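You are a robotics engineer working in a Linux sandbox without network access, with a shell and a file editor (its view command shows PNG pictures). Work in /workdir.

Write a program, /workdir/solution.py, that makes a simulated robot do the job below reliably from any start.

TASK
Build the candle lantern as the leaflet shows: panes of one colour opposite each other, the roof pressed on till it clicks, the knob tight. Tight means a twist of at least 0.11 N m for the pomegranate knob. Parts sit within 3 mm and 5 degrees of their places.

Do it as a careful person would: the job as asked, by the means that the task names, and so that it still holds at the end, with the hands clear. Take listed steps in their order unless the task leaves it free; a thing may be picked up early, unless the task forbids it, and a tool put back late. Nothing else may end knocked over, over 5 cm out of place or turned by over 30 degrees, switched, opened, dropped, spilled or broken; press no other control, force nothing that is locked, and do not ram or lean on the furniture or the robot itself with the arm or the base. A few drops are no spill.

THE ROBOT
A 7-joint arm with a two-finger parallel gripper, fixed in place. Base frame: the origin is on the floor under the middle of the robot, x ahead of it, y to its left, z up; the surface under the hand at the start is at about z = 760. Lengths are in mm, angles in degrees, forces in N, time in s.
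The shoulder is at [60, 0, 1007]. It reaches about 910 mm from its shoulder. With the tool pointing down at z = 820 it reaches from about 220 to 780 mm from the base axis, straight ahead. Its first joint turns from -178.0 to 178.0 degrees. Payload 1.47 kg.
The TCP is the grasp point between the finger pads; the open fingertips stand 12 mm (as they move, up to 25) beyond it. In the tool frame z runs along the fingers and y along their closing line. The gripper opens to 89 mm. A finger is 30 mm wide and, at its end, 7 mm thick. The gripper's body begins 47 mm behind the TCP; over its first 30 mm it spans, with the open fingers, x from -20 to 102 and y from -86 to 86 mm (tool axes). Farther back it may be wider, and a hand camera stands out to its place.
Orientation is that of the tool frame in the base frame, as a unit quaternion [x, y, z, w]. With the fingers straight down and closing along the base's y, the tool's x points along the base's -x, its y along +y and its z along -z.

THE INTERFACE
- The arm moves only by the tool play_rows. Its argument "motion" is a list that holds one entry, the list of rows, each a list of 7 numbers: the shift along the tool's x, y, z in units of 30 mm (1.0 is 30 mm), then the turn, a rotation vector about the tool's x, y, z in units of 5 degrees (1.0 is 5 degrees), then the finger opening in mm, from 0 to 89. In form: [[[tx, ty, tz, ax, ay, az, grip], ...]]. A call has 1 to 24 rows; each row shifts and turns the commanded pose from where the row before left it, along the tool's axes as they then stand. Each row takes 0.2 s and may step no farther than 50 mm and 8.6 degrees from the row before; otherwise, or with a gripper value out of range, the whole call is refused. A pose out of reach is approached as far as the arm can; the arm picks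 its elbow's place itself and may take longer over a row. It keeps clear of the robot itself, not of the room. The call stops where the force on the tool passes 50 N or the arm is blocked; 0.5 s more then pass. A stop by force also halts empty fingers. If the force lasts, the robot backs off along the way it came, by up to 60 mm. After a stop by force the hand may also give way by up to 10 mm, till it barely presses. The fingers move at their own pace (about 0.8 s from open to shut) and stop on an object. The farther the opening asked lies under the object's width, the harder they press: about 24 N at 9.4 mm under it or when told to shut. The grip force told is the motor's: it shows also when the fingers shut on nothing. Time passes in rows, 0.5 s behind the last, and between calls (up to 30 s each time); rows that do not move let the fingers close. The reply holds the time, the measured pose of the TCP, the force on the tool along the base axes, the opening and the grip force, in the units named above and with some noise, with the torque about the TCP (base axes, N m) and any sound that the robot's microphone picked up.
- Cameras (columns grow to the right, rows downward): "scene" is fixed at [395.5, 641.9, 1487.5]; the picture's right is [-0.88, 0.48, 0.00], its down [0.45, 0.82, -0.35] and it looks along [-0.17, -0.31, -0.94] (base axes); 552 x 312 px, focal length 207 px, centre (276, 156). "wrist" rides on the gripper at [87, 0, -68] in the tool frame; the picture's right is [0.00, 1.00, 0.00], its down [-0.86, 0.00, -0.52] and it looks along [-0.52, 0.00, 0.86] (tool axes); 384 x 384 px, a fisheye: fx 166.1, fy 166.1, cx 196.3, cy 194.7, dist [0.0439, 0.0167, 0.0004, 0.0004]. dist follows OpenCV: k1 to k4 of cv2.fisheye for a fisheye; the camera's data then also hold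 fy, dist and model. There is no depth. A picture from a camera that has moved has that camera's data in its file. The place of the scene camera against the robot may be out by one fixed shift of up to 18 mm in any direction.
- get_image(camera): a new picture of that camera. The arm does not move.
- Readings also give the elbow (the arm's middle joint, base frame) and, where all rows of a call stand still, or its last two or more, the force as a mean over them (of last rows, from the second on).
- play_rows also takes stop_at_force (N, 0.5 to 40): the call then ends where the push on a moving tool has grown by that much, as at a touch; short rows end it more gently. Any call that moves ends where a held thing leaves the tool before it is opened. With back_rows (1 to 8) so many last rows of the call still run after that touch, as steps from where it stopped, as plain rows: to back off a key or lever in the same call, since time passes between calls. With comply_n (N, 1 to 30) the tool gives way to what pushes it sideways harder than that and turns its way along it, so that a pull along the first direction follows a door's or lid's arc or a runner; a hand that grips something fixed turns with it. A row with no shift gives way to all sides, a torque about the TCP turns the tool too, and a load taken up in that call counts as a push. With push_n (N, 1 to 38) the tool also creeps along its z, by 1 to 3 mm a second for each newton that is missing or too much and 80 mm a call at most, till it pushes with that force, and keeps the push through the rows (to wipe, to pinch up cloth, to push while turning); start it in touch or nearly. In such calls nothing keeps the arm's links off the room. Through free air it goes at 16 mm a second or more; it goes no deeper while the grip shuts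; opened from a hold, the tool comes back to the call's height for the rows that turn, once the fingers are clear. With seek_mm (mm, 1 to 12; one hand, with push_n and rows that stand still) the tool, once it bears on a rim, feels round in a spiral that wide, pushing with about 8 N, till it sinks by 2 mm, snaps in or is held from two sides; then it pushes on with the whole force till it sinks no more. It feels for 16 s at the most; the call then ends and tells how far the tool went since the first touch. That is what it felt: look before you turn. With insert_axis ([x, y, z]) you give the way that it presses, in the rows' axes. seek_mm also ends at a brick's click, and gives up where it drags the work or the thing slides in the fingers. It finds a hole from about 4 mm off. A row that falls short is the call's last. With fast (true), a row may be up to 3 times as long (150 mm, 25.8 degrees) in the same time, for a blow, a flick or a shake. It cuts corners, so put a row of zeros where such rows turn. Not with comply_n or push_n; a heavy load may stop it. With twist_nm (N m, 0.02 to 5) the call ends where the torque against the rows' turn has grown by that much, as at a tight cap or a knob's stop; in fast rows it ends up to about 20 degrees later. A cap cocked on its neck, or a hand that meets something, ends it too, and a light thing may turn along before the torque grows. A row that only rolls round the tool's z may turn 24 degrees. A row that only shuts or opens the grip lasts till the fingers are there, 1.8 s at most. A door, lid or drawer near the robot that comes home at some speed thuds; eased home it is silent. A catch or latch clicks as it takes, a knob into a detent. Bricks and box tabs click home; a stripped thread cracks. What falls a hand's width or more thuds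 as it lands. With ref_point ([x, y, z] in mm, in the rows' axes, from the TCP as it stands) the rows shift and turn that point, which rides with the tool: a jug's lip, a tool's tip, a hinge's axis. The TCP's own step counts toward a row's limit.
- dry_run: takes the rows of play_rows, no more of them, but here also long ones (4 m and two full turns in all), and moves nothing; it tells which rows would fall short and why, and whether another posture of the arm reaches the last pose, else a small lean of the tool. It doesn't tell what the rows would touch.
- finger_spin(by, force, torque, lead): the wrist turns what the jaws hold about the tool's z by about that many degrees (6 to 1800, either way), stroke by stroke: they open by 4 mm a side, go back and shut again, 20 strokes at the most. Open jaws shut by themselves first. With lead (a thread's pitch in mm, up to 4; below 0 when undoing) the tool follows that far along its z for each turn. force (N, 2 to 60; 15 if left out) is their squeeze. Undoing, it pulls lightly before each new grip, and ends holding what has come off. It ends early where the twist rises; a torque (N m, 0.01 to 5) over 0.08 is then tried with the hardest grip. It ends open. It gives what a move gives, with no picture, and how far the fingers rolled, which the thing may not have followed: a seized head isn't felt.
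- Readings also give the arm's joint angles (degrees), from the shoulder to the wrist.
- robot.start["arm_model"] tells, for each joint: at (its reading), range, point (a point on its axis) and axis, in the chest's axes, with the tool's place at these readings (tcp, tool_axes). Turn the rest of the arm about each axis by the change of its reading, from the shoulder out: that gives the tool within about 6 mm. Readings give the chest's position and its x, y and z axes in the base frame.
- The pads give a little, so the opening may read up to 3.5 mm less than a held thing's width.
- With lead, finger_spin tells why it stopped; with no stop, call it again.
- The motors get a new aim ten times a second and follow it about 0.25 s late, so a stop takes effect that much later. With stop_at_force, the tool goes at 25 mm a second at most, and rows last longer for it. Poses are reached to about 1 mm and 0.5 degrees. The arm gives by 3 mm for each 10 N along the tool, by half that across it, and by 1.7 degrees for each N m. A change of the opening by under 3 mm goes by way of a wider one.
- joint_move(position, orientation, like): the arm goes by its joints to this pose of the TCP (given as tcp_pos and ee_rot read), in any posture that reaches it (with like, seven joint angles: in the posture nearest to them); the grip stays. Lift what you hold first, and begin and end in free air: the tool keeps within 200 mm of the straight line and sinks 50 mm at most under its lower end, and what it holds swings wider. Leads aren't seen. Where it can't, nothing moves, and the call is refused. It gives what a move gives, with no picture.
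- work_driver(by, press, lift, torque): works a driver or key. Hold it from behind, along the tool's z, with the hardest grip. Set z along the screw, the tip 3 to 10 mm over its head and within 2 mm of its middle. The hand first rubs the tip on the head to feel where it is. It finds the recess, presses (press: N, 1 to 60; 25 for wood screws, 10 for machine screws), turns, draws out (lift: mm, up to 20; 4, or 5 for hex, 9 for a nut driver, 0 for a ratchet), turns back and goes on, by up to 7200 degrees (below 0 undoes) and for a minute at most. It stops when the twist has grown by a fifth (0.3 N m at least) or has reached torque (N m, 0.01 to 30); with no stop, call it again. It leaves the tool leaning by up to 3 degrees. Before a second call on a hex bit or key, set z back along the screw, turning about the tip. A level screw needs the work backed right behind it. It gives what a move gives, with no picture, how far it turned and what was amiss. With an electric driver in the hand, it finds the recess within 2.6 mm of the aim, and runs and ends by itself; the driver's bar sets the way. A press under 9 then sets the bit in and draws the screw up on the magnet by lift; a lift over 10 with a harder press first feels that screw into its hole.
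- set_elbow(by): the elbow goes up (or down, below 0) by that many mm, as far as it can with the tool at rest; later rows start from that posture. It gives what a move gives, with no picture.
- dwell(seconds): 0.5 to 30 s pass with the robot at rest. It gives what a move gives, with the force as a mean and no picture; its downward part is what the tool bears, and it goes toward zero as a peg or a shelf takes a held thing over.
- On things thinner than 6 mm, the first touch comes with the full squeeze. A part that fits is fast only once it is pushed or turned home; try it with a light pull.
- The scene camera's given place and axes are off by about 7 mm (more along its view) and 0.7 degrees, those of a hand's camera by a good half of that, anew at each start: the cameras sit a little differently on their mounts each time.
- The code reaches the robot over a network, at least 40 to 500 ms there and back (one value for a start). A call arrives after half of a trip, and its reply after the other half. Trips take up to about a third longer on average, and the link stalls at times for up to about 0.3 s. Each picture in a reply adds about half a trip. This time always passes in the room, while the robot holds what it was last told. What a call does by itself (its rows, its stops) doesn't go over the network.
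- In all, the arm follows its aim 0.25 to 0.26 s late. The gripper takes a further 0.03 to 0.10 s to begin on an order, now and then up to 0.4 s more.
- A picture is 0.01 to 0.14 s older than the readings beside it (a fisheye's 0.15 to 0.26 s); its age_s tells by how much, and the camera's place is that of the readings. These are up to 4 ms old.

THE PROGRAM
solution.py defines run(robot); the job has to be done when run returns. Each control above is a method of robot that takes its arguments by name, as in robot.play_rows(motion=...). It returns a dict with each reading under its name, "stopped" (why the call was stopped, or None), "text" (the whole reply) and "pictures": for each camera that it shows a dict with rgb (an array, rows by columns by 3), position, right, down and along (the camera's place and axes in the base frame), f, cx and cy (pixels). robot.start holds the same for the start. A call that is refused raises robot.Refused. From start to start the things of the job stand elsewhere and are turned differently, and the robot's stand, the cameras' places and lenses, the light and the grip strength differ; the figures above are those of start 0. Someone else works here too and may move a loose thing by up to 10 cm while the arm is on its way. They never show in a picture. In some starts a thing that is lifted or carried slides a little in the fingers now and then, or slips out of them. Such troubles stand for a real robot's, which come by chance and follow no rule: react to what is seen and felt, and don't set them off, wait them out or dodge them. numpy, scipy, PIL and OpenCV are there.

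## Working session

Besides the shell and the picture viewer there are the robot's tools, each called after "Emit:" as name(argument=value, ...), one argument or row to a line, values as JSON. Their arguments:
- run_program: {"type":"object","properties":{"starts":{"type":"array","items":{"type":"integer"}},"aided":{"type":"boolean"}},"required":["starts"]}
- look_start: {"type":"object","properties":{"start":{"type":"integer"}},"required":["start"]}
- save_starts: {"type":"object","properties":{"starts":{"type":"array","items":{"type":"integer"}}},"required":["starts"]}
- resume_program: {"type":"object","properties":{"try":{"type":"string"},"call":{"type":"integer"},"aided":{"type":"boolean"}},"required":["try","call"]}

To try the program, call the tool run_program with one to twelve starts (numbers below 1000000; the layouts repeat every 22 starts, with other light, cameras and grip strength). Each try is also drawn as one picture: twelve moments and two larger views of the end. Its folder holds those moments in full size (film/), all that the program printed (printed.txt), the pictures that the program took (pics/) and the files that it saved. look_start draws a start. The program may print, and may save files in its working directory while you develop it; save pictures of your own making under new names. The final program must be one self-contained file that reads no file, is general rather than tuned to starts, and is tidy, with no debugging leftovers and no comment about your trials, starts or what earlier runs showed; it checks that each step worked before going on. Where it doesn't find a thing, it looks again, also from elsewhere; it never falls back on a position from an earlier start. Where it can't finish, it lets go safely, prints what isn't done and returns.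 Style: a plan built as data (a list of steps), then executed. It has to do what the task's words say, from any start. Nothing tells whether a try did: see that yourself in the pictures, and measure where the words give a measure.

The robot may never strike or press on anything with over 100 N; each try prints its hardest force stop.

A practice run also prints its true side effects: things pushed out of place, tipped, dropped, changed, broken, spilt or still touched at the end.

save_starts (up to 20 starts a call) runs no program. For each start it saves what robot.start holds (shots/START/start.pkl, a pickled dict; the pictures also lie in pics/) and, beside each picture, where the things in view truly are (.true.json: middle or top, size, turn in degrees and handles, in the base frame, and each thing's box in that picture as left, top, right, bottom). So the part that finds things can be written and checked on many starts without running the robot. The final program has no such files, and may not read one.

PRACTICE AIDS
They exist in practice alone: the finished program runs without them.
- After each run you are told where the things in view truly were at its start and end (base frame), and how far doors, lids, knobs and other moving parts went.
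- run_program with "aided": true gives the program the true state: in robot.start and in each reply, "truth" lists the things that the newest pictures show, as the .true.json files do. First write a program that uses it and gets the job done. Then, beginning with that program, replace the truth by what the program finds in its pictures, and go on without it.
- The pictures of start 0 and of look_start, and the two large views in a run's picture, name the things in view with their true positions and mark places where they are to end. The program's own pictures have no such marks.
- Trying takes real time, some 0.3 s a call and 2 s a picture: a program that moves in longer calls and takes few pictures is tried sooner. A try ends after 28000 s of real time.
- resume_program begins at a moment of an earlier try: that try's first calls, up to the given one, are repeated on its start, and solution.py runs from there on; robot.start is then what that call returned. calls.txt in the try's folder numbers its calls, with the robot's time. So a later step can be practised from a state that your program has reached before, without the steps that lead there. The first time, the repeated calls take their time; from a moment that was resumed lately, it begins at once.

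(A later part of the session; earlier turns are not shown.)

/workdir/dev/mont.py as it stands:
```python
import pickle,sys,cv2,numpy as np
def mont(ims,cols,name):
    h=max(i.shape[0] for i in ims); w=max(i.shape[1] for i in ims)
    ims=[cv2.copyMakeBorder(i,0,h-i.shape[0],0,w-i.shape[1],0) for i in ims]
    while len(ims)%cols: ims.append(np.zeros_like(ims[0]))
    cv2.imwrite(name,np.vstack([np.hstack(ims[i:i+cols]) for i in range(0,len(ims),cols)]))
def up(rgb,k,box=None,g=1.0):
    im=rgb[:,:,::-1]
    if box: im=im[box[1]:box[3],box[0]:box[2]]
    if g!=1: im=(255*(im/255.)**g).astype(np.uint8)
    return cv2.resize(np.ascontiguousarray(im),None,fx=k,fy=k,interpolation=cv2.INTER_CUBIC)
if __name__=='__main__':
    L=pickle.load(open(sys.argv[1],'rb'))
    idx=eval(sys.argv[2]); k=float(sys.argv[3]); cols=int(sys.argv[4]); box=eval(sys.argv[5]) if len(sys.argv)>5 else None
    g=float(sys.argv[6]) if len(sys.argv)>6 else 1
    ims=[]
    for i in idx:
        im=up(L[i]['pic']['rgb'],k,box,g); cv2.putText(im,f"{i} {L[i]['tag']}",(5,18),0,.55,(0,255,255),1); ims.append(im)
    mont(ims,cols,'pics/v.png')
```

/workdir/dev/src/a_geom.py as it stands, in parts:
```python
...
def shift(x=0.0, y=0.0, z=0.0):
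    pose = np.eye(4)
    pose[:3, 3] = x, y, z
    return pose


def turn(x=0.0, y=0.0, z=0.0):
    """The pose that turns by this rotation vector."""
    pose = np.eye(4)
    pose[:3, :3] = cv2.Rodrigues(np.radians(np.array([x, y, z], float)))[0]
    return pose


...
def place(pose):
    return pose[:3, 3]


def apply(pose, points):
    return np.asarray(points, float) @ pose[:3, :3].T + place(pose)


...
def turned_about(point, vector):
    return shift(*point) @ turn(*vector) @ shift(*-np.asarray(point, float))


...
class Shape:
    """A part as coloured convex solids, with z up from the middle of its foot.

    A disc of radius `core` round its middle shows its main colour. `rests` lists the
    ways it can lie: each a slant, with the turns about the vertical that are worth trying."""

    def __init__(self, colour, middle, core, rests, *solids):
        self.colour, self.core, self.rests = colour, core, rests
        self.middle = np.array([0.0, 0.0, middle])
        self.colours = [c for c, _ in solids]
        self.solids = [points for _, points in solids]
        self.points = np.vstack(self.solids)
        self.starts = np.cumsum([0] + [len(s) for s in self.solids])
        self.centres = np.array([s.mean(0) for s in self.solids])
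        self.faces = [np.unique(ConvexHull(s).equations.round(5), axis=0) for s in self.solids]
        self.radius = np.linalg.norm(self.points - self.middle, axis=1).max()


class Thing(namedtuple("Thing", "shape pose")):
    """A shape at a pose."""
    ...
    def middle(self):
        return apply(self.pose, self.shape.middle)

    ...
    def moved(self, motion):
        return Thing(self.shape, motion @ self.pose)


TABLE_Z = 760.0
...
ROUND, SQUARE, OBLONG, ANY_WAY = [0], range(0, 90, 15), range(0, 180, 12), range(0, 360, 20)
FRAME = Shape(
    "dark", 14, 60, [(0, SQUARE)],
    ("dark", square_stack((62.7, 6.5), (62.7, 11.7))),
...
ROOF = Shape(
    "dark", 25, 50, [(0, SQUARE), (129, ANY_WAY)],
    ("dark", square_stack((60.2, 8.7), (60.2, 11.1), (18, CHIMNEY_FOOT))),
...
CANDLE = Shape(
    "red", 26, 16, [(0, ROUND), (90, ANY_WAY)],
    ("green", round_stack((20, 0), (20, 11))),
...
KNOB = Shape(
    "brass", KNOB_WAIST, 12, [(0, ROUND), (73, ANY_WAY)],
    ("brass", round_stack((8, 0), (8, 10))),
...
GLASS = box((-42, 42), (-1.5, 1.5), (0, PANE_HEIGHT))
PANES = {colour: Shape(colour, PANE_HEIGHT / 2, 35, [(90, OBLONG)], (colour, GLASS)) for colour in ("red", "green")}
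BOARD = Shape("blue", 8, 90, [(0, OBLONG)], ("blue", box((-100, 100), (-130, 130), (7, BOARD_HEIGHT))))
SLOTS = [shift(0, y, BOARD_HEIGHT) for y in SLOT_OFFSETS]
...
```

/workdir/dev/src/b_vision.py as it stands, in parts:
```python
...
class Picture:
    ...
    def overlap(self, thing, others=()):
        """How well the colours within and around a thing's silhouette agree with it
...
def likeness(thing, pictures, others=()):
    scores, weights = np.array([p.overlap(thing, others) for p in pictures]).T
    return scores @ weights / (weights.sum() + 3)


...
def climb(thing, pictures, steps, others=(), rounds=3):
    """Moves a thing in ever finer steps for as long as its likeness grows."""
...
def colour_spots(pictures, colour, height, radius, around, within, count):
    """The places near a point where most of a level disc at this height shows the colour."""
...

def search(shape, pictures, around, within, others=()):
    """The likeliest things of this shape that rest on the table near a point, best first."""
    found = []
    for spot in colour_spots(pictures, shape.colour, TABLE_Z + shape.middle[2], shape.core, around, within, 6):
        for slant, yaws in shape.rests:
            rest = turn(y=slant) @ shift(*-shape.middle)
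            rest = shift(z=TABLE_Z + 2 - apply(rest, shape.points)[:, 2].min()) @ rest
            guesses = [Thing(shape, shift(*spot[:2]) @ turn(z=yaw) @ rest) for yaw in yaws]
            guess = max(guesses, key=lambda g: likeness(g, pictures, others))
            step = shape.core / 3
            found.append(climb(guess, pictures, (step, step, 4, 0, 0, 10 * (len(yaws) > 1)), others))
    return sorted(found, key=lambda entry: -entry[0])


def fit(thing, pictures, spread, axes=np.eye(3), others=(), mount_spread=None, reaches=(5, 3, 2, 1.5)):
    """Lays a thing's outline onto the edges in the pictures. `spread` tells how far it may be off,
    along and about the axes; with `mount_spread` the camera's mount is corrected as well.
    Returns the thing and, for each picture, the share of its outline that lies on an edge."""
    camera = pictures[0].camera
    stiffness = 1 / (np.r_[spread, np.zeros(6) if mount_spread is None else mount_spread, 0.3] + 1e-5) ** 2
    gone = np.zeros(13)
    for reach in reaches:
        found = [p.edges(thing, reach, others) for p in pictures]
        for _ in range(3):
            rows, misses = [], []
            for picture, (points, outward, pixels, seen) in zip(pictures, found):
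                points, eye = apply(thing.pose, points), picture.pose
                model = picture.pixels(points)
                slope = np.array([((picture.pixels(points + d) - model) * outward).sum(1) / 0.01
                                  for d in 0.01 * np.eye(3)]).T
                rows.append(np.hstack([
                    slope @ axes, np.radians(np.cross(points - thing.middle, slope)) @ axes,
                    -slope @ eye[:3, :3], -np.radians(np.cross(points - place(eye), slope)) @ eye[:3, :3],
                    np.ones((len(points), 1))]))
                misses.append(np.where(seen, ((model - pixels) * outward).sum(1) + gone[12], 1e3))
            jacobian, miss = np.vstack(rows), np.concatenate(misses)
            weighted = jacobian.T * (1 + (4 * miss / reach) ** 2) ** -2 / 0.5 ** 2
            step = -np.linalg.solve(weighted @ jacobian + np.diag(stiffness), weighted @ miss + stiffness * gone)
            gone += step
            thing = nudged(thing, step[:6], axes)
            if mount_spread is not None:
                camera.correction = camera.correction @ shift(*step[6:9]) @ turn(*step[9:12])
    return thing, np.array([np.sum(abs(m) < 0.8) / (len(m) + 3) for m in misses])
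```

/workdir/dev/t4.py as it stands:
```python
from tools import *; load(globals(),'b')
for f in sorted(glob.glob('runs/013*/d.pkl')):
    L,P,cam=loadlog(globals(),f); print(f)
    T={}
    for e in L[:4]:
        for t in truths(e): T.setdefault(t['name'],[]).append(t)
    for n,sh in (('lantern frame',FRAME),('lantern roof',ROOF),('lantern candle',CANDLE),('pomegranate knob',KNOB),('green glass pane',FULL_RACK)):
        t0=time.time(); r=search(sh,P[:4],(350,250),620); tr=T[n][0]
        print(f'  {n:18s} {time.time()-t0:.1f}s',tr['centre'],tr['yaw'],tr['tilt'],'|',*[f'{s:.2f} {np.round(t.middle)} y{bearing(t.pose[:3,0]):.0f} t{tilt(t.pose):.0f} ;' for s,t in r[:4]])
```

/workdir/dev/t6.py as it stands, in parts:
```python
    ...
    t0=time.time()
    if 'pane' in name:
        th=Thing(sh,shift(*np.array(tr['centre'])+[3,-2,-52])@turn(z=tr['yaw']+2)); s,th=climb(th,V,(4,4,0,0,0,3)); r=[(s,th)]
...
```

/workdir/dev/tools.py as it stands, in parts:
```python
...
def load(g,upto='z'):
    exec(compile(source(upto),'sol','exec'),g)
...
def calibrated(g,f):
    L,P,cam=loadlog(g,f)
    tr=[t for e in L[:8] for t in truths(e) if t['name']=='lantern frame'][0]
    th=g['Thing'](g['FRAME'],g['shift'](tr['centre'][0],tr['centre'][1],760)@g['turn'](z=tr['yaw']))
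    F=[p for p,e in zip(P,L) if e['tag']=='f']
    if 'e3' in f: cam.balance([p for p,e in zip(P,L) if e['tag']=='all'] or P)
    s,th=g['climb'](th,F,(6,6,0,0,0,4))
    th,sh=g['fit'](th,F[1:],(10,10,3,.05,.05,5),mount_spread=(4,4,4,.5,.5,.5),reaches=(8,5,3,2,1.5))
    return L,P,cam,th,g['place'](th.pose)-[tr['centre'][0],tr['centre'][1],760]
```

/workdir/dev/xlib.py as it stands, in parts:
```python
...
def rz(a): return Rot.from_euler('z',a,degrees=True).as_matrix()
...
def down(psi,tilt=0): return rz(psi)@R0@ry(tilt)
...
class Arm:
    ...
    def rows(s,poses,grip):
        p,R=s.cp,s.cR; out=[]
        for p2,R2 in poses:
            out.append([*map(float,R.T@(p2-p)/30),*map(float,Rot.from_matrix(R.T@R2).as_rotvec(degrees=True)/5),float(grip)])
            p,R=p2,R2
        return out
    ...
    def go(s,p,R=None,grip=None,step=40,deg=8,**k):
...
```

View /workdir/pics/v1.png

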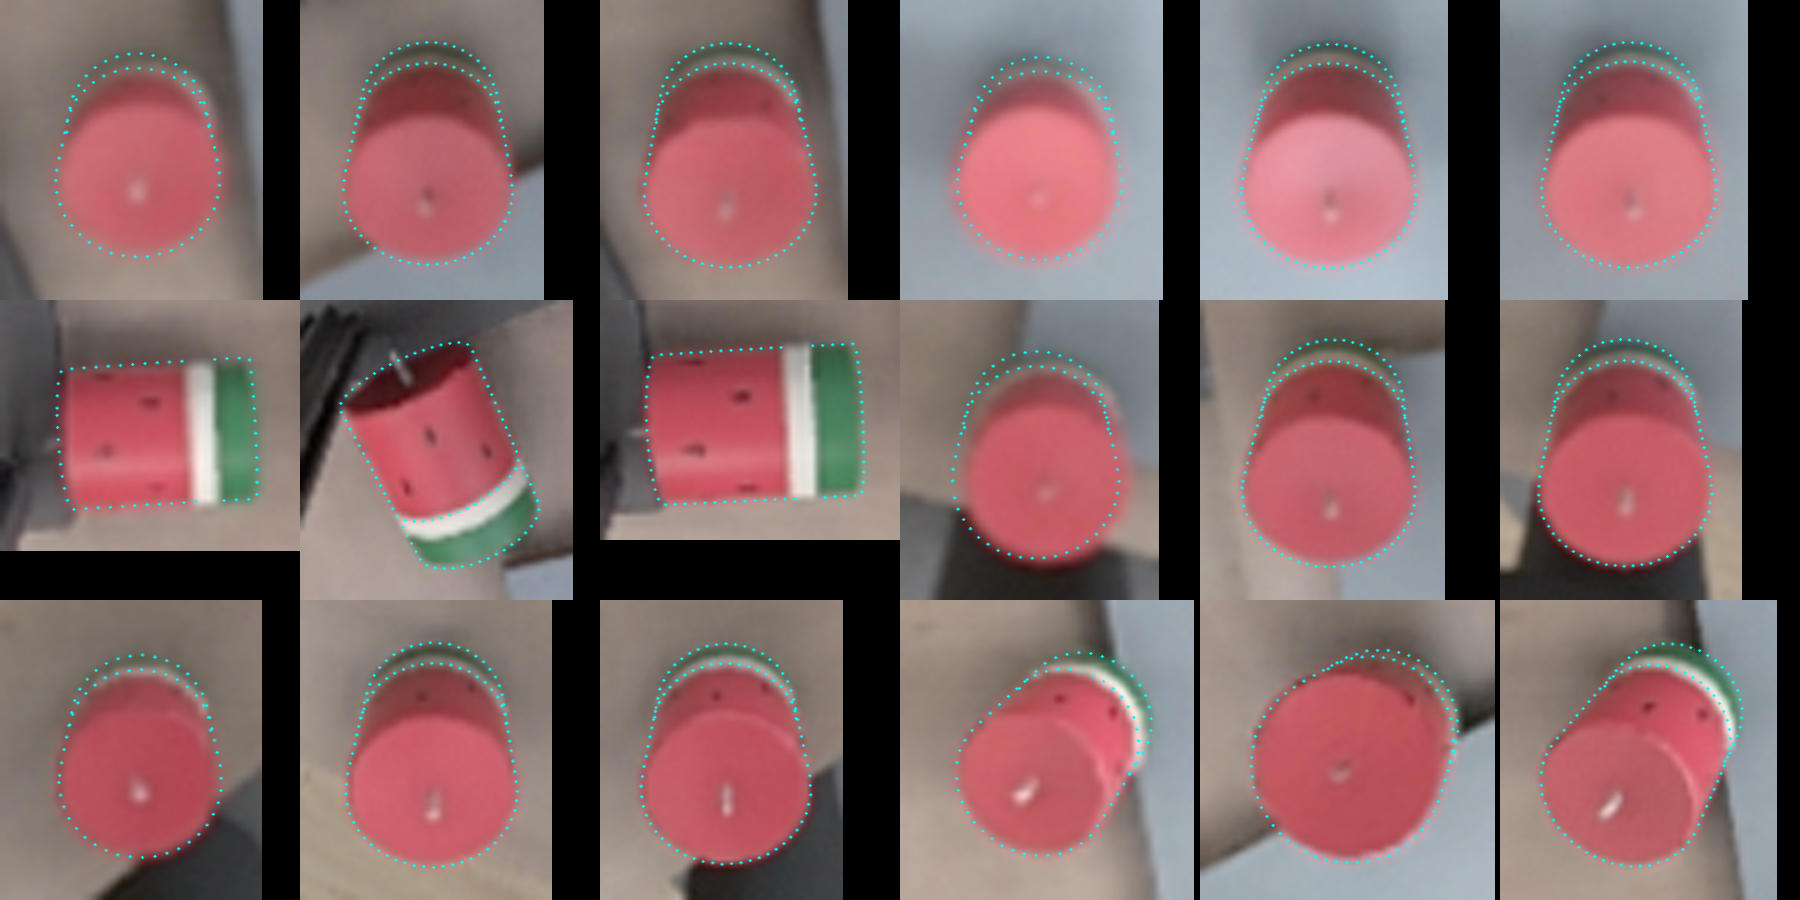

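View /workdir/pics/v.png

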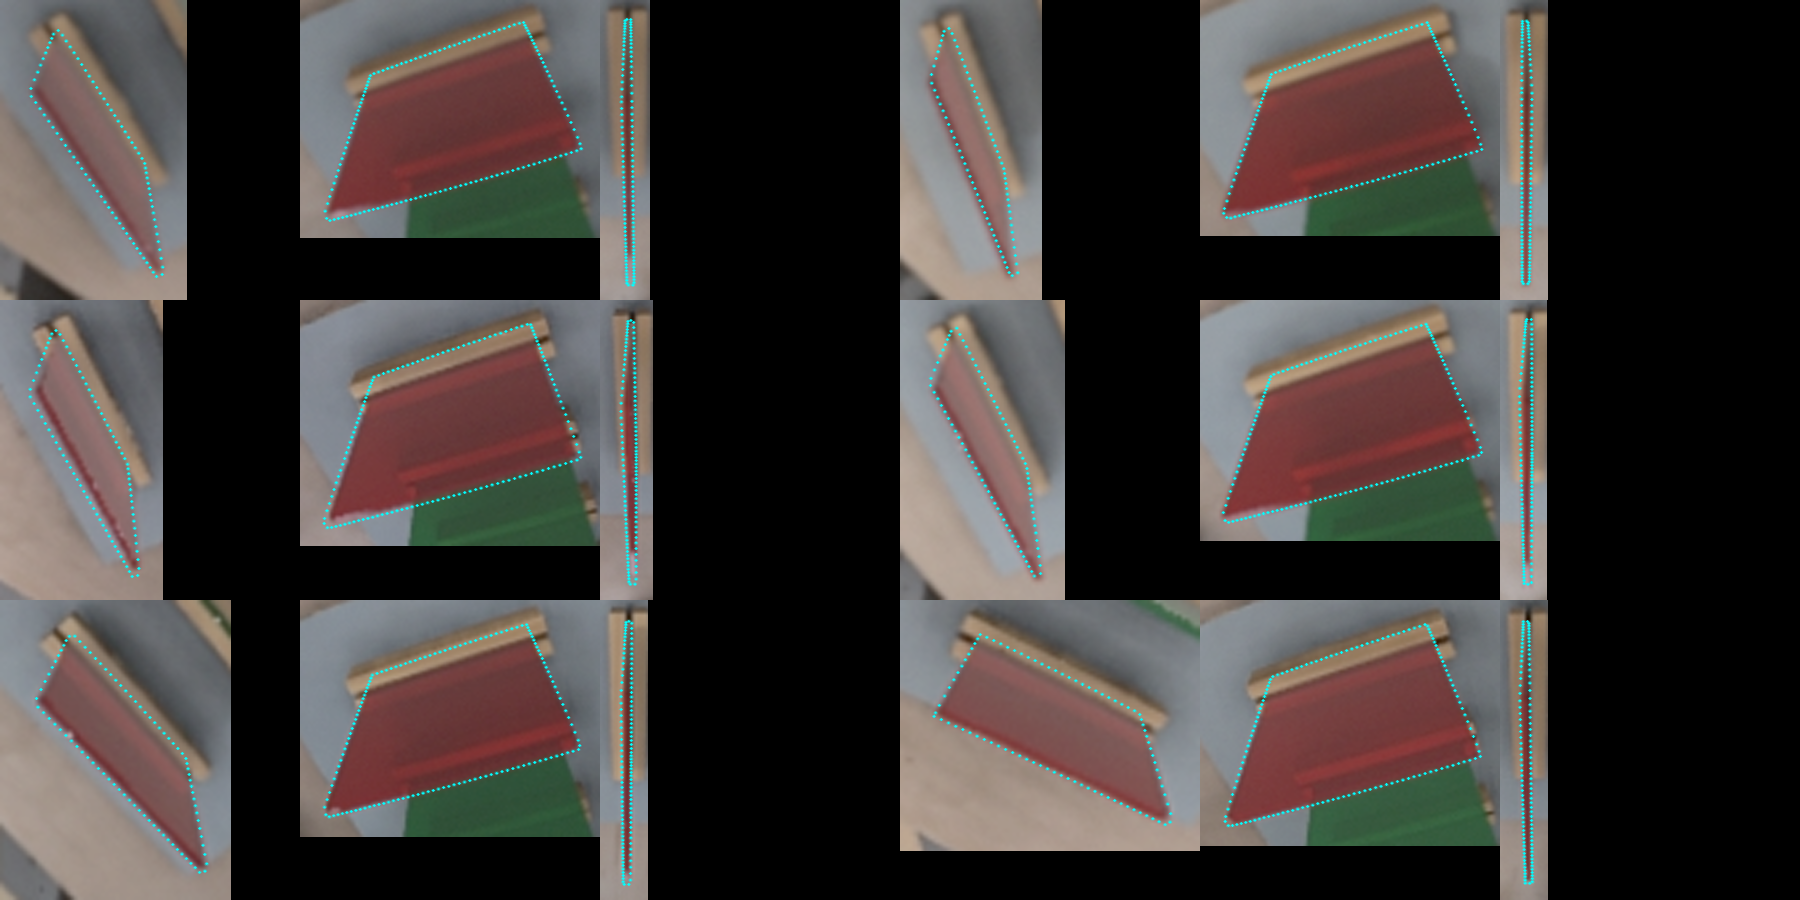

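View /workdir/pics/v2.png

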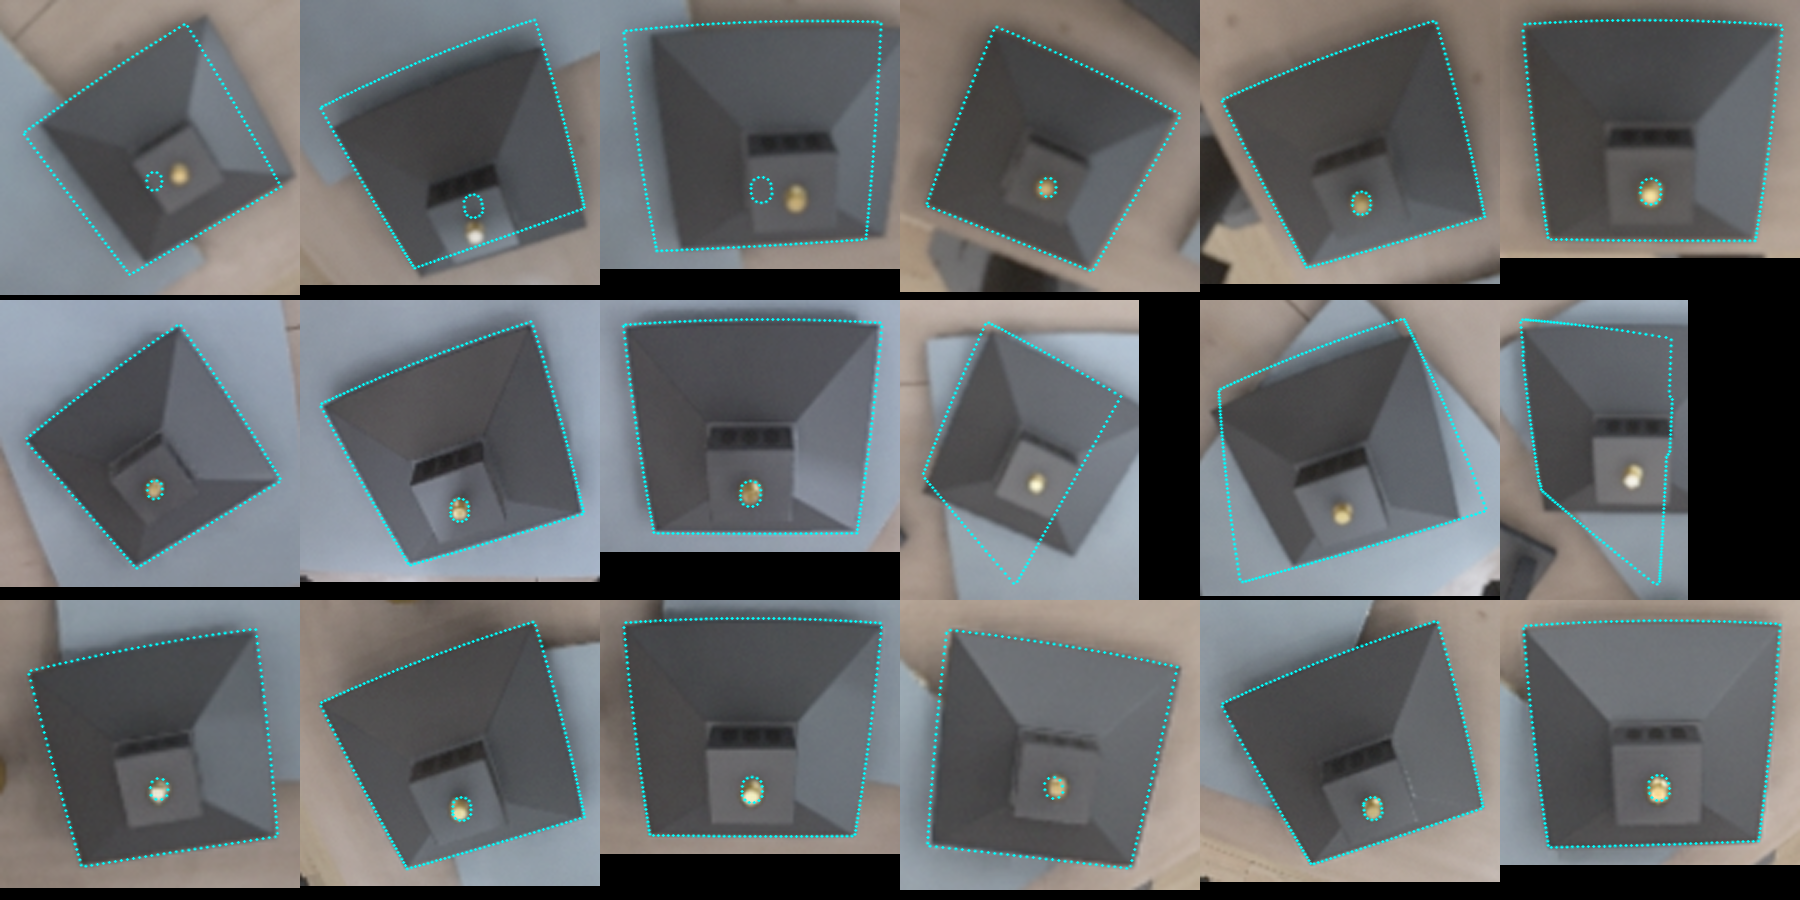

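```bash
cd /workdir; python3 - <<'E'
s=open('dev/src/b_vision.py').read()
a=s.index('def search('); b=s.index('def fit(')
s=s[:a]+s[b:]
s=s.replace('''def fit(thing, pictures, spread, axes=np.eye(3), others=(), mount_spread=None, reaches=(5, 3, 2, 1.5)):
    """Lays a thing's outline onto the edges in the pictures. `spread` tells how far it may be off,
    along and about the axes; with `mount_spread` the camera's mount is corrected as well.
    Returns the thing and, for each picture, the share of its outline that lies on an edge."""
    camera = pictures[0].camera
''','''def fit(thing, pictures, spread, others=(), axes=np.eye(3), mount_spread=None):
    """Lays a thing's outline onto the edges in the pictures. `spread` tells how far it may be off,
    along and about the axes; with `mount_spread` the camera's mount is corrected as well.
    Returns the share of its outline that then lies on an edge, and the thing."""
    camera = pictures[0].camera
    distance = min(np.linalg.norm(thing.middle - place(p.told)) for p in pictures)
    widest = np.clip(1.5 * max(spread[:2]) * camera.focal[0] / distance, 3, 12)
''').replace("for reach in reaches:","for reach in np.geomspace(widest, 1.5, 4 if widest < 6 else 6):").replace("    return thing, np.array([np.sum(abs(m) < 0.8) / (len(m) + 3) for m in misses])","    return np.sum(abs(miss) < 0.8) / (len(miss) + 5), thing")
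s+='''

def search(shape, pictures, around, within, others=(), count=6):
    """Things of this shape that rest near a point, each with its merit (1 at best), best first."""
    found = []
    for spot in colour_spots(pictures, shape.colour, TABLE_Z + shape.middle[2], shape.core, around, within, count):
        for slant, yaws in shape.rests:
            rest = turn(y=slant) @ shift(*-shape.middle)
            rest = shift(*spot[:2], TABLE_Z + 2 - apply(rest, shape.points)[:, 2].min()) @ rest
            guesses = [Thing(shape, turned_about(spot, (0, 0, yaw)) @ rest) for yaw in yaws]
            best = max(guesses, key=lambda g: likeness(g, pictures, others))
            both_ways = (0, 180) if yaws is ANY_WAY else (0,)
            found += [settle(best.moved(turned_about(spot, (0, 0, a))), pictures, others) for a in both_ways]
    return sorted(found, key=lambda entry: -entry[0])


def settle(guess, pictures, others=()):
    """Fits a guess by colour, then by the edges in the clearest pictures. Returns its merit, and it."""
    shape = guess.shape
    step, slack = min(shape.core / 3, 12), shape.slack
    _, thing = climb(guess, pictures, (step, step, min(slack[0], 4), 0, 0, 10), others)
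    if shape.colour == "red":
        _, thing = climb(thing, pictures, (2, 2, 2, slack[1], slack[1], 4), others)
    clearest = sorted(pictures, key=lambda p: -p.overlap(thing, others)[1])[:2]
    share, thing = fit(thing, clearest, (step, step, slack[0], slack[1], slack[1], 8), others)
    return (share + likeness(thing, pictures, others)) / 2, thing
'''
open('dev/src/b_vision.py','w').write(s)
s=open('dev/src/a_geom.py').read()
s=s.replace('''that are worth trying."""

    def __init__(self, colour, middle, core, rests, *solids):
        self.colour, self.core, self.rests = colour, core, rests''','''that are worth trying;
    `slack` is how far its height and its slant may differ from these."""

    def __init__(self, colour, middle, core, rests, slack, *solids):
        self.colour, self.core, self.rests, self.slack = colour, core, rests, slack''')
s=s.replace('[(0, SQUARE)],','[(0, SQUARE)], (1, 0.05),').replace('(129, ANY_WAY)],','(129, ANY_WAY)], (5, 4),').replace('(90, ANY_WAY)],','(90, ANY_WAY)], (5, 8),').replace('(73, ANY_WAY)],','(73, ANY_WAY)], (5, 1),').replace('[(90, OBLONG)],','[(90, OBLONG)], (8, 8),').replace('[(0, OBLONG)],','[(0, OBLONG)], (1, 0.05),')
open('dev/src/a_geom.py','w').write(s)
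s=open('dev/tools.py').read()
s=s.replace("th,sh=g['fit'](th,F[1:],(10,10,3,.05,.05,5),mount_spread=(4,4,4,.5,.5,.5),reaches=(8,5,3,2,1.5))","sh,th=g['fit'](th,F[1:],(10,10,.3,.05,.05,5),mount_spread=(4,4,4,.5,.5,.5))")
open('dev/tools.py','w').write(s)
s=open('dev/t6.py').read()
a=s.index("    if 'pane' in name"); b=s.index("    h={")
s=s[:a]+"    V=V[1:]; r=search(sh,V,np.array(tr['centre'])+[8,5,0],40,count=1); share,th=r[0]\n"+s[b:]
open('dev/t6.py','w').write(s)
E
python3 dev/t4.py;  python3 dev/t6.py 'lantern candle'; python3 dev/t6.py 'lantern roof'; python3 dev/t6.py 'pomegranate knob'
```

```text
runs/013_start101/d.pkl
  lantern frame      1.8s [297.0, 296.0, 819.0] -36.0 0 | 0.64 [294. 298. 771.] y54 t0 ; 0.43 [583.  55. 772.] y39 t0 ; 0.41 [954. -44. 775.] y40 t0 ; 0.25 [ 29. 146. 771.] y56 t0 ;
  lantern roof       3.2s [585.0, 51.0, 799.0] 128.0 5 | 0.82 [584.  54. 790.] y38 t6 ; 0.70 [294. 300. 784.] y54 t2 ; 0.55 [584.  58. 788.] y136 t139 ; 0.49 [297. 305. 805.] y49 t137 ;
  lantern candle     3.2s [386.0, 230.0, 786.0] 134.0 0 | 0.62 [385. 230. 790.] y-1 t11 ; 0.48 [379. 226. 800.] y-82 t91 ; 0.43 [390. 237. 799.] y-86 t82 ; 0.36 [690. 423. 808.] y125 t85 ;
  pomegranate knob   2.0s [444.0, 274.0, 775.0] 18.0 73 | 0.66 [442. 277. 775.] y140 t73 ; 0.60 [442. 276. 775.] y-47 t73 ; 0.55 [442. 276. 776.] y10 t0 ; 0.37 [ 708. -119.  773.] y59 t73 ;
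  green glass pane   0.7s [149.0, 522.0, 821.0] -63.0 0 | 0.67 [519. 183. 768.] y135 t0 ; 0.66 [171. 536. 769.] y117 t0 ; 0.08 [798. 239. 765.] y-1 t0 ;
runs/013_start102/d.pkl
  lantern frame      1.6s [349.0, 503.0, 819.0] 36.0 0 | 0.62 [353. 507. 770.] y35 t0 ; 0.46 [217. 407. 769.] y45 t0 ; 0.32 [902.  98. 768.] y56 t0 ; 0.22 [165. -70. 770.] y57 t0 ;
  lantern roof       2.7s [216.0, 403.0, 793.0] -45.0 0 | 0.80 [217. 407. 779.] y45 t0 ; 0.61 [224. 405. 787.] y-48 t134 ; 0.42 [ 351. -138.  800.] y-47 t129 ; 0.40 [888. 109. 787.] y86 t3 ;
  lantern candle     3.2s [438.0, 393.0, 795.0] -24.0 0 | 0.62 [443. 398. 790.] y6 t8 ; 0.45 [446. 398. 790.] y137 t45 ; 0.44 [442. 405. 798.] y-74 t81 ; 0.37 [615. 570. 802.] y107 t81 ;
  pomegranate knob   2.7s [479.0, 146.0, 780.0] -51.0 0 | 0.70 [484. 146. 778.] y-13 t0 ; 0.54 [485. 146. 776.] y122 t73 ; 0.49 [873. -23. 770.] y164 t73 ; 0.46 [484. 148. 772.] y-67 t73 ;
  green glass pane   0.9s [39.0, 689.0, 821.0] -64.0 0 | 0.74 [445. 329. 762.] y133 t0 ; 0.60 [ 66. 707. 765.] y116 t0 ; 0.13 [ 45. -46. 763.] y-6 t0 ; 0.10 [765. 330. 762.] y-27 t0 ;
runs/013_start103/d.pkl
  lantern frame      1.6s [277.0, 365.0, 819.0] 50.0 0 | 0.36 [525. 267. 771.] y64 t0 ; 0.33 [959.  32. 770.] y53 t0 ; 0.25 [ 343. -136.  769.] y76 t0 ; 0.24 [110. 138. 768.] y61 t0 ;
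  lantern roof       2.8s [531.0, 263.0, 802.0] 154.0 0 | 0.80 [525. 265. 793.] y64 t2 ; 0.53 [513. 270. 810.] y149 t124 ; 0.44 [904.  27. 801.] y49 t129 ; 0.44 [ 341. -142.  786.] y-51 t131 ;
  lantern candle     3.0s [325.0, 282.0, 780.0] -130.0 90 | 0.83 [322. 281. 778.] y141 t88 ; 0.51 [316. 286. 764.] y-10 t7 ; 0.46 [308. 292. 776.] y137 t92 ; 0.33 [700. 509. 802.] y-102 t92 ;
  pomegranate knob   2.2s [401.0, 389.0, 780.0] 95.0 0 | 0.67 [398. 388. 774.] y-1 t0 ; 0.53 [396. 386. 779.] y111 t73 ; 0.47 [397. 388. 777.] y-64 t73 ; 0.28 [265. 373. 772.] y37 t73 ;
  green glass pane   0.5s [170.0, 612.0, 821.0] -70.0 0 | 0.70 [522. 262. 769.] y133 t0 ; 0.62 [191. 619. 762.] y111 t0 ;
runs/013_start104/d.pkl
  lantern frame      1.7s [417.0, 200.0, 819.0] -147.0 0 | 0.56 [419. 206. 771.] y32 t0 ; 0.41 [481.  26. 769.] y65 t0 ; 0.26 [ 14. 151. 770.] y88 t0 ; 0.22 [781. -96. 768.] y20 t0 ;
  lantern roof       2.7s [475.0, 16.0, 802.0] 66.0 0 | 0.69 [478.  20. 793.] y65 t1 ; 0.60 [422. 207. 781.] y32 t1 ; 0.54 [478.  24. 796.] y60 t137 ; 0.52 [425. 202. 789.] y-57 t135 ;
  lantern candle     4.3s [296.0, 62.0, 795.0] 6.0 0 | 0.57 [295.  68. 793.] y-6 t3 ; 0.43 [297.  73. 801.] y-116 t70 ; 0.34 [292.  60. 799.] y99 t80 ; 0.33 [740.   3. 810.] y-113 t91 ;
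  pomegranate knob   2.1s [345.0, -144.0, 775.0] 50.0 74 | 0.62 [ 349. -139.  770.] y-66 t73 ; 0.61 [ 353. -141.  781.] y10 t0 ; 0.52 [ 350. -139.  772.] y87 t73 ; 0.33 [ 379. -372.  781.] y157 t73 ;
  green glass pane   0.7s [416.0, 441.0, 821.0] -98.0 0 | 0.63 [446. 444. 768.] y82 t0 ; 0.15 [405. -35. 765.] y61 t0 ; 0.09 [ 630. -233.  762.] y137 t0 ; 0.06 [-93.  81. 763.] y74 t0 ;
runs/013_start105/d.pkl
  lantern frame      1.6s [499.0, 186.0, 819.0] -1.0 0 | 0.71 [505. 184. 769.] y0 t0 ; 0.44 [375. -26. 773.] y5 t0 ; 0.28 [ 790. -160.  770.] y95 t0 ; 0.21 [158. -79. 769.] y32 t0 ;
  lantern roof       2.9s [374.0, -22.0, 802.0] 6.0 0 | 0.75 [376. -26. 785.] y95 t1 ; 0.69 [504. 185. 779.] y-1 t3 ; 0.59 [388. -18. 805.] y-5 t124 ; 0.49 [504. 165. 774.] y-88 t121 ;
  lantern candle     3.7s [293.0, -197.0, 786.0] -125.0 0 | 0.61 [ 295. -202.  785.] y12 t9 ; 0.53 [ 284. -202.  785.] y14 t88 ; 0.48 [ 293. -202.  775.] y-177 t76 ; 0.29 [747. -53. 801.] y116 t88 ;
  pomegranate knob   1.2s [372.0, 83.0, 780.0] 114.0 0 | 0.69 [378.  80. 781.] y2 t0 ; 0.51 [377.  79. 777.] y-140 t73 ; 0.49 [374.  79. 772.] y64 t73 ; 0.19 [840. -13. 776.] y-0 t0 ;
  green glass pane   0.9s [422.0, 403.0, 821.0] -86.0 0 | 0.71 [456. 404. 764.] y94 t0 ; 0.59 [485. -80. 763.] y87 t0 ; 0.13 [ 663. -339.  765.] y96 t0 ; 0.07 [-24. 119. 763.] y67 t0 ;
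runs/013_start106/d.pkl
  lantern frame      1.9s [404.0, 437.0, 819.0] -37.0 0 | 0.65 [399. 438. 768.] y53 t0 ; 0.40 [588.  80. 769.] y-1 t0 ; 0.24 [101. 170. 771.] y23 t0 ; 0.23 [ 59. 338. 769.] y45 t0 ;
  lantern roof       3.4s [590.0, 74.0, 800.0] 179.0 5 | 0.67 [590.  78. 777.] y-1 t5 ; 0.64 [400. 441. 779.] y53 t1 ; 0.49 [575.  91. 787.] y88 t130 ; 0.43 [398. 434. 781.] y-128 t136 ;
  lantern candle     2.6s [459.0, 300.0, 790.0] 150.0 17 | 0.63 [457. 309. 775.] y-11 t20 ; 0.49 [453. 313. 789.] y-97 t69 ; 0.46 [461. 299. 790.] y129 t44 ; 0.38 [723. 462. 804.] y129 t88 ;
  pomegranate knob   2.2s [322.0, 345.0, 780.0] 7.0 0 | 0.71 [319. 348. 775.] y9 t0 ; 0.53 [320. 349. 777.] y144 t73 ; 0.47 [318. 349. 773.] y-48 t73 ; 0.36 [741. -77. 769.] y75 t73 ;
  green glass pane   0.6s [190.0, 574.0, 821.0] -38.0 0 | 0.65 [540. 218. 761.] y138 t0 ; 0.49 [173. 560. 764.] y142 t0 ; 0.17 [877. 195. 763.] y-40 t0 ;
start101 [386.0, 230.0, 786.0] 134.0 0 | err [-0.19  0.02 -0.39] yaw 19.5 tilt 0.5 0.7203857368165321 0.72 0.6s ['0.72/1', '0.40/83', '0.37/73']
start102 [438.0, 393.0, 795.0] -24.0 0 | err [ 0.52 -1.07 -1.7 ] yaw -9.3 tilt 0.4 0.7300751102937235 0.74 0.6s ['0.73/0', '0.41/85', '0.33/74']
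start103 [325.0, 282.0, 780.0] -130.0 90 | err [ 0.54 -0.36 -1.92] yaw -131.9 tilt 90.0 0.9148225507428569 0.89 0.5s ['0.91/90', '0.58/90', '0.47/11']
start104 [296.0, 62.0, 795.0] 6.0 0 | err [-0.08  0.06 -0.46] yaw 15.3 tilt 1.4 0.7315436527901089 0.72 0.7s ['0.73/1', '0.42/60', '0.38/70']
start105 [293.0, -197.0, 786.0] -125.0 0 | err [ 0.25  0.59 -0.4 ] yaw 3.9 tilt 1.2 0.7890636489710994 0.74 0.7s ['0.79/1', '0.41/85', '0.36/80']
start106 [459.0, 300.0, 790.0] 150.0 17 | err [ 1.6  -0.36  1.35] yaw -12.2 tilt 16.6 0.7916047938462705 0.81 0.8s ['0.79/17', '0.43/77', '0.41/81']
start101 [585.0, 51.0, 799.0] 128.0 5 | err [ 0.37 -0.49  0.01] yaw 38.2 tilt 5.3 0.7522440751393635 0.72 1.0s ['0.75/5', '0.43/128', '0.33/131']
start102 [216.0, 403.0, 793.0] -45.0 0 | err [0.12 0.36 0.16] yaw 45.3 tilt 0.2 0.8041377534311285 0.71 0.7s ['0.80/0', '0.48/135', '0.32/131']
start103 [531.0, 263.0, 802.0] 154.0 0 | err [ 0.05  0.42 -0.97] yaw 64.1 tilt 0.2 0.82330752231858 0.69 0.7s ['0.82/0', '0.54/134', '0.38/128']
start104 [475.0, 16.0, 802.0] 66.0 0 | err [ 0.04 -0.23 -1.72] yaw 66.2 tilt 0.5 0.8069322276115418 0.70 0.8s ['0.81/0', '0.49/133', '0.35/130']
start105 [374.0, -22.0, 802.0] 6.0 0 | err [-0.33  0.77 -0.85] yaw 5.8 tilt 0.3 0.8353324135144551 0.74 0.8s ['0.84/0', '0.51/133', '0.38/130']
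start106 [590.0, 74.0, 800.0] 179.0 5 | err [ 0.96  0.38 -1.14] yaw -1.3 tilt 5.3 0.8324913934190222 0.74 0.9s ['0.83/5', '0.49/133', '0.34/125']
start101 [444.0, 274.0, 775.0] 18.0 73 | err [0.12 0.04 1.68] yaw 136.5 tilt 73.2 0.7964586949348449 0.77 0.3s ['0.80/73', '0.70/0', '0.62/73']
start102 [479.0, 146.0, 780.0] -51.0 0 | err [ 0.37 -0.22 -0.34] yaw 1.0 tilt 0.1 0.8184550730955034 0.79 0.3s ['0.82/0', '0.58/73', '0.51/73']
start103 [401.0, 389.0, 780.0] 95.0 0 | err [ 0.11  0.45 -0.02] yaw 3.0 tilt 0.1 0.8120281738894326 0.73 0.4s ['0.81/0', '0.58/73', '0.52/73']
start104 [346.0, -144.0, 775.0] 49.0 74 | err [-1.56  0.59 -1.7 ] yaw -72.3 tilt 73.4 0.8291728900800837 0.79 0.3s ['0.83/73', '0.68/0', '0.57/73']
start105 [372.0, 83.0, 780.0] 114.0 0 | err [ 0.22 -0.06  0.48] yaw 6.1 tilt 0.4 0.8447524124667758 0.81 0.3s ['0.84/0', '0.62/73', '0.56/73']
start106 [322.0, 345.0, 780.0] 7.0 0 | err [1.51 0.09 0.67] yaw 22.5 tilt 0.3 0.8244860356762296 0.78 0.3s ['0.82/0', '0.60/73', '0.55/73']
```

```bash
cd /workdir; python3 - <<'E'
import pickle,numpy as np
S=[pickle.load(open(f'shots/{s}/start.pkl','rb')) for s in range(40)]
print({tuple(np.round(d['chest position'],0)) for d in S}); print(S[0].keys()); print(S[0]['arm_model'])
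print(np.ptp([d['tcp_pos'] for d in S],0), np.min([d['tcp_pos'] for d in S],0)); print({tuple(d['ee_rot']) for d in S}); print(np.round([d['joint angles'] for d in S[:6]]))
E
cat dev/xlib.py > solution.py; cat >> solution.py <<'E'
def run(robot):
    a=Arm(robot)
    a.go([450,200,950],down(207))
    def dry(tag,poses):
        d=robot.dry_run(motion=[a.rows(poses,60)]); print(tag,{k:v for k,v in d.items() if k not in('truth','pictures')})
    dry('ok',[(np.array([450,200,800.]),down(207))])
    dry('far',[(np.array([450,200,900.]),down(207)),(np.array([850,200,900.]),down(207)),(np.array([450,200,900.]),down(207))])
    for r in (330,450,600):
        p=np.r_[(rz(27)@[r,0,0])[:2]+[60,0],800]
        for psi in (207,297,117,57):
            out=[]
            for t in (-60,-45,-30,30,45,60):
                d=robot.dry_run(motion=[a.rows([(p+[0,0,100],down(psi)),(p+[0,0,100],down(psi,t)),(p,down(psi,t))],60)]); out.append(d['text'][:70].replace('\n',' '))
            print(r,psi,[o if 'short' in o and 'no ' not in o.lower() else o[:12] for o in out])
E
```

```text
{(np.float64(-0.0), np.float64(-0.0), np.float64(1007.0))}
dict_keys(['stopped', 'text', 'time_s', 'tcp_pos', 'ee_rot', 'force', 'wrist_torque', 'gripper_width', 'grip_force', 'joint angles', 'elbow', 'chest position', 'chest axes', 'pictures', 'arm_model'])
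{'at': [95.72, 4.34, 0.44, 102.54, -0.04, 73.12, -83.85], 'range': [[-175.0, 175.0], [-116.0, 118.0], [-175.0, 175.0], [-3.0, 181.0], [-175.0, 175.0], [-95.0, 178.0], [-175.0, 175.0]], 'point': [[60.0, 0.0, 0.0], [60.0, 0.0, 0.0], [57.8, 22.1, 292.2], [52.2, 74.1, 288.2], [14.5, 422.3, 262.9], [14.5, 422.3, 262.9], [6.4, 497.9, 165.9]], 'axis': [[0.0, 0.0, 1.0], [-0.995, -0.0997, 0.0], [-0.0075, 0.0753, 0.9971], [-0.9942, -0.1074, 0.0006], [-0.1029, 0.9514, -0.2904], [-0.9942, -0.1076, -0.0001], [0.0001, 0.0001, -1.0]], 'slides': [False, False, False, False, False, False, False], 'tcp': [6.4, 497.9, 16.1], 'tool_axes': [[-1.0, -0.0004, -0.0001], [-0.0004, 1.0, 0.0001], [0.0001, 0.0001, -1.0]]}
[571.8 614.1 104.4] [-113.8  -97.  1013.6]
{(0.0, 1.0, 0.0, 0.0), (-0.001, 1.0, 0.0, 0.0)}
[[  96.    4.    0.  102.    0.   73.  -84.]
 [  36.    1.    2.  104.   -0.   75. -142.]
 [  91.  -22.    2.  115.    1.   86.  -87.]
 [  66.  -16.  -30.  115.   -8.   79. -142.]
 [  42.   -1.    0.  100.    0.   81. -137.]
 [ 105.   11.    0.   83.   -0.   86.  -74.]]
```

Emit:
run_program(
  starts=[101],
  aided=true,
)

```text
start 101: the program ran to its end; ended at 13 s after 75 calls; force stops 0; side effects: none; picture: runs/015_start101/film.png
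truly, at the start (base frame, mm): lantern frame middle [297.0, 296.0, 819.0], turned -36.0 degrees; lantern candle middle [386.0, 230.0, 786.0], turned 134.0 degrees; red glass pane middle [97.0, 495.0, 821.0], turned -63.0 degrees; green glass pane middle [149.0, 522.0, 821.0], turned -63.0 degrees; red glass pane middle [252.0, 575.0, 821.0], turned -63.0 degrees; green glass pane middle [200.0, 549.0, 821.0], turned -63.0 degrees; lantern roof middle [585.0, 51.0, 799.0], turned 128.0 degrees; pomegranate knob middle [444.0, 274.0, 775.0], turned 18.0 degrees; lantern roof board middle [520.0, 181.0, 764.0], turned -45.0 degrees
truly, at the end (base frame, mm): lantern frame middle [297.0, 296.0, 819.0], turned -36.0 degrees; lantern candle middle [386.0, 230.0, 786.0], turned 134.0 degrees; red glass pane middle [97.0, 495.0, 821.0], turned -63.0 degrees; green glass pane middle [149.0, 522.0, 821.0], turned -63.0 degrees; red glass pane middle [252.0, 575.0, 821.0], turned -63.0 degrees; green glass pane middle [200.0, 549.0, 821.0], turned -63.0 degrees; lantern roof middle [585.0, 51.0, 799.0], turned 128.0 degrees; pomegranate knob middle [444.0, 274.0, 775.0], turned 18.0 degrees; lantern roof board middle [520.0, 181.0, 764.0], turned -45.0 degrees; lantern leaflet middle [685.0, 492.0, 893.0], turned -38.0 degrees; spoon rest middle [774.0, 181.0, 774.0], turned 39.0 degrees
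ok {'stopped': None, 'text': 'every row is in reach', 'every row is in reach': ''}
far {'stopped': None, 'text': 'would fall short: row 2, 3 (row 2: the arm is stretched; short by 108.0 mm and 0.0 degrees; another posture of the arm reaches the last pose)', 'would fall short': 'row 2, 3 (row 2: the arm is stretched; short by 108.0 mm and 0.0 degrees; another posture of the arm reaches the last pose)'}
330 207 ['every row is', 'every row is', 'every row is', 'every row is', 'every row is', 'would fall short: row 3 (row 3: joint 5 at its end (1 is at the should']
330 297 ['every row is', 'every row is', 'every row is', 'every row is', 'every row is', 'every row is']
330 117 ['every row is', 'every row is', 'every row is', 'every row is', 'every row is', 'every row is']
330 57 ['every row is', 'every row is', 'every row is', 'every row is', 'every row is', 'every row is']
450 207 ['every row is', 'every row is', 'every row is', 'every row is', 'every row is', 'every row is']
450 297 ['every row is', 'every row is', 'every row is', 'every row is', 'every row is', 'every row is']
450 117 ['every row is', 'every row is', 'every row is', 'every row is', 'every row is', 'every row is']
450 57 ['every row is', 'every row is', 'every row is', 'every row is', 'every row is', 'every row is']
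600 207 ['would fall short: row 2, 3 (row 2: the arm is stretched; short by 1.0 ', 'would fall short: row 2, 3 (row 2: the arm is stretched; short by 1.0 ', 'would fall short: row 2, 3 (row 2: the arm is stretched; short by 1.0 ', 'every row is', 'every row is', 'every row is']
600 297 ['every row is', 'every row is', 'every row is', 'every row is', 'every row is', 'every row is']
600 117 ['every row is', 'every row is', 'every row is', 'every row is', 'every row is', 'every row is']
600 57 ['every row is', 'every row is', 'every row is', 'every row is', 'would fall short: row 2, 3 (row 2: the arm is stretched; short by 3.0 ', 'would fall short: row 2, 3 (row 2: the arm is stretched; short by 0.0 ']
```

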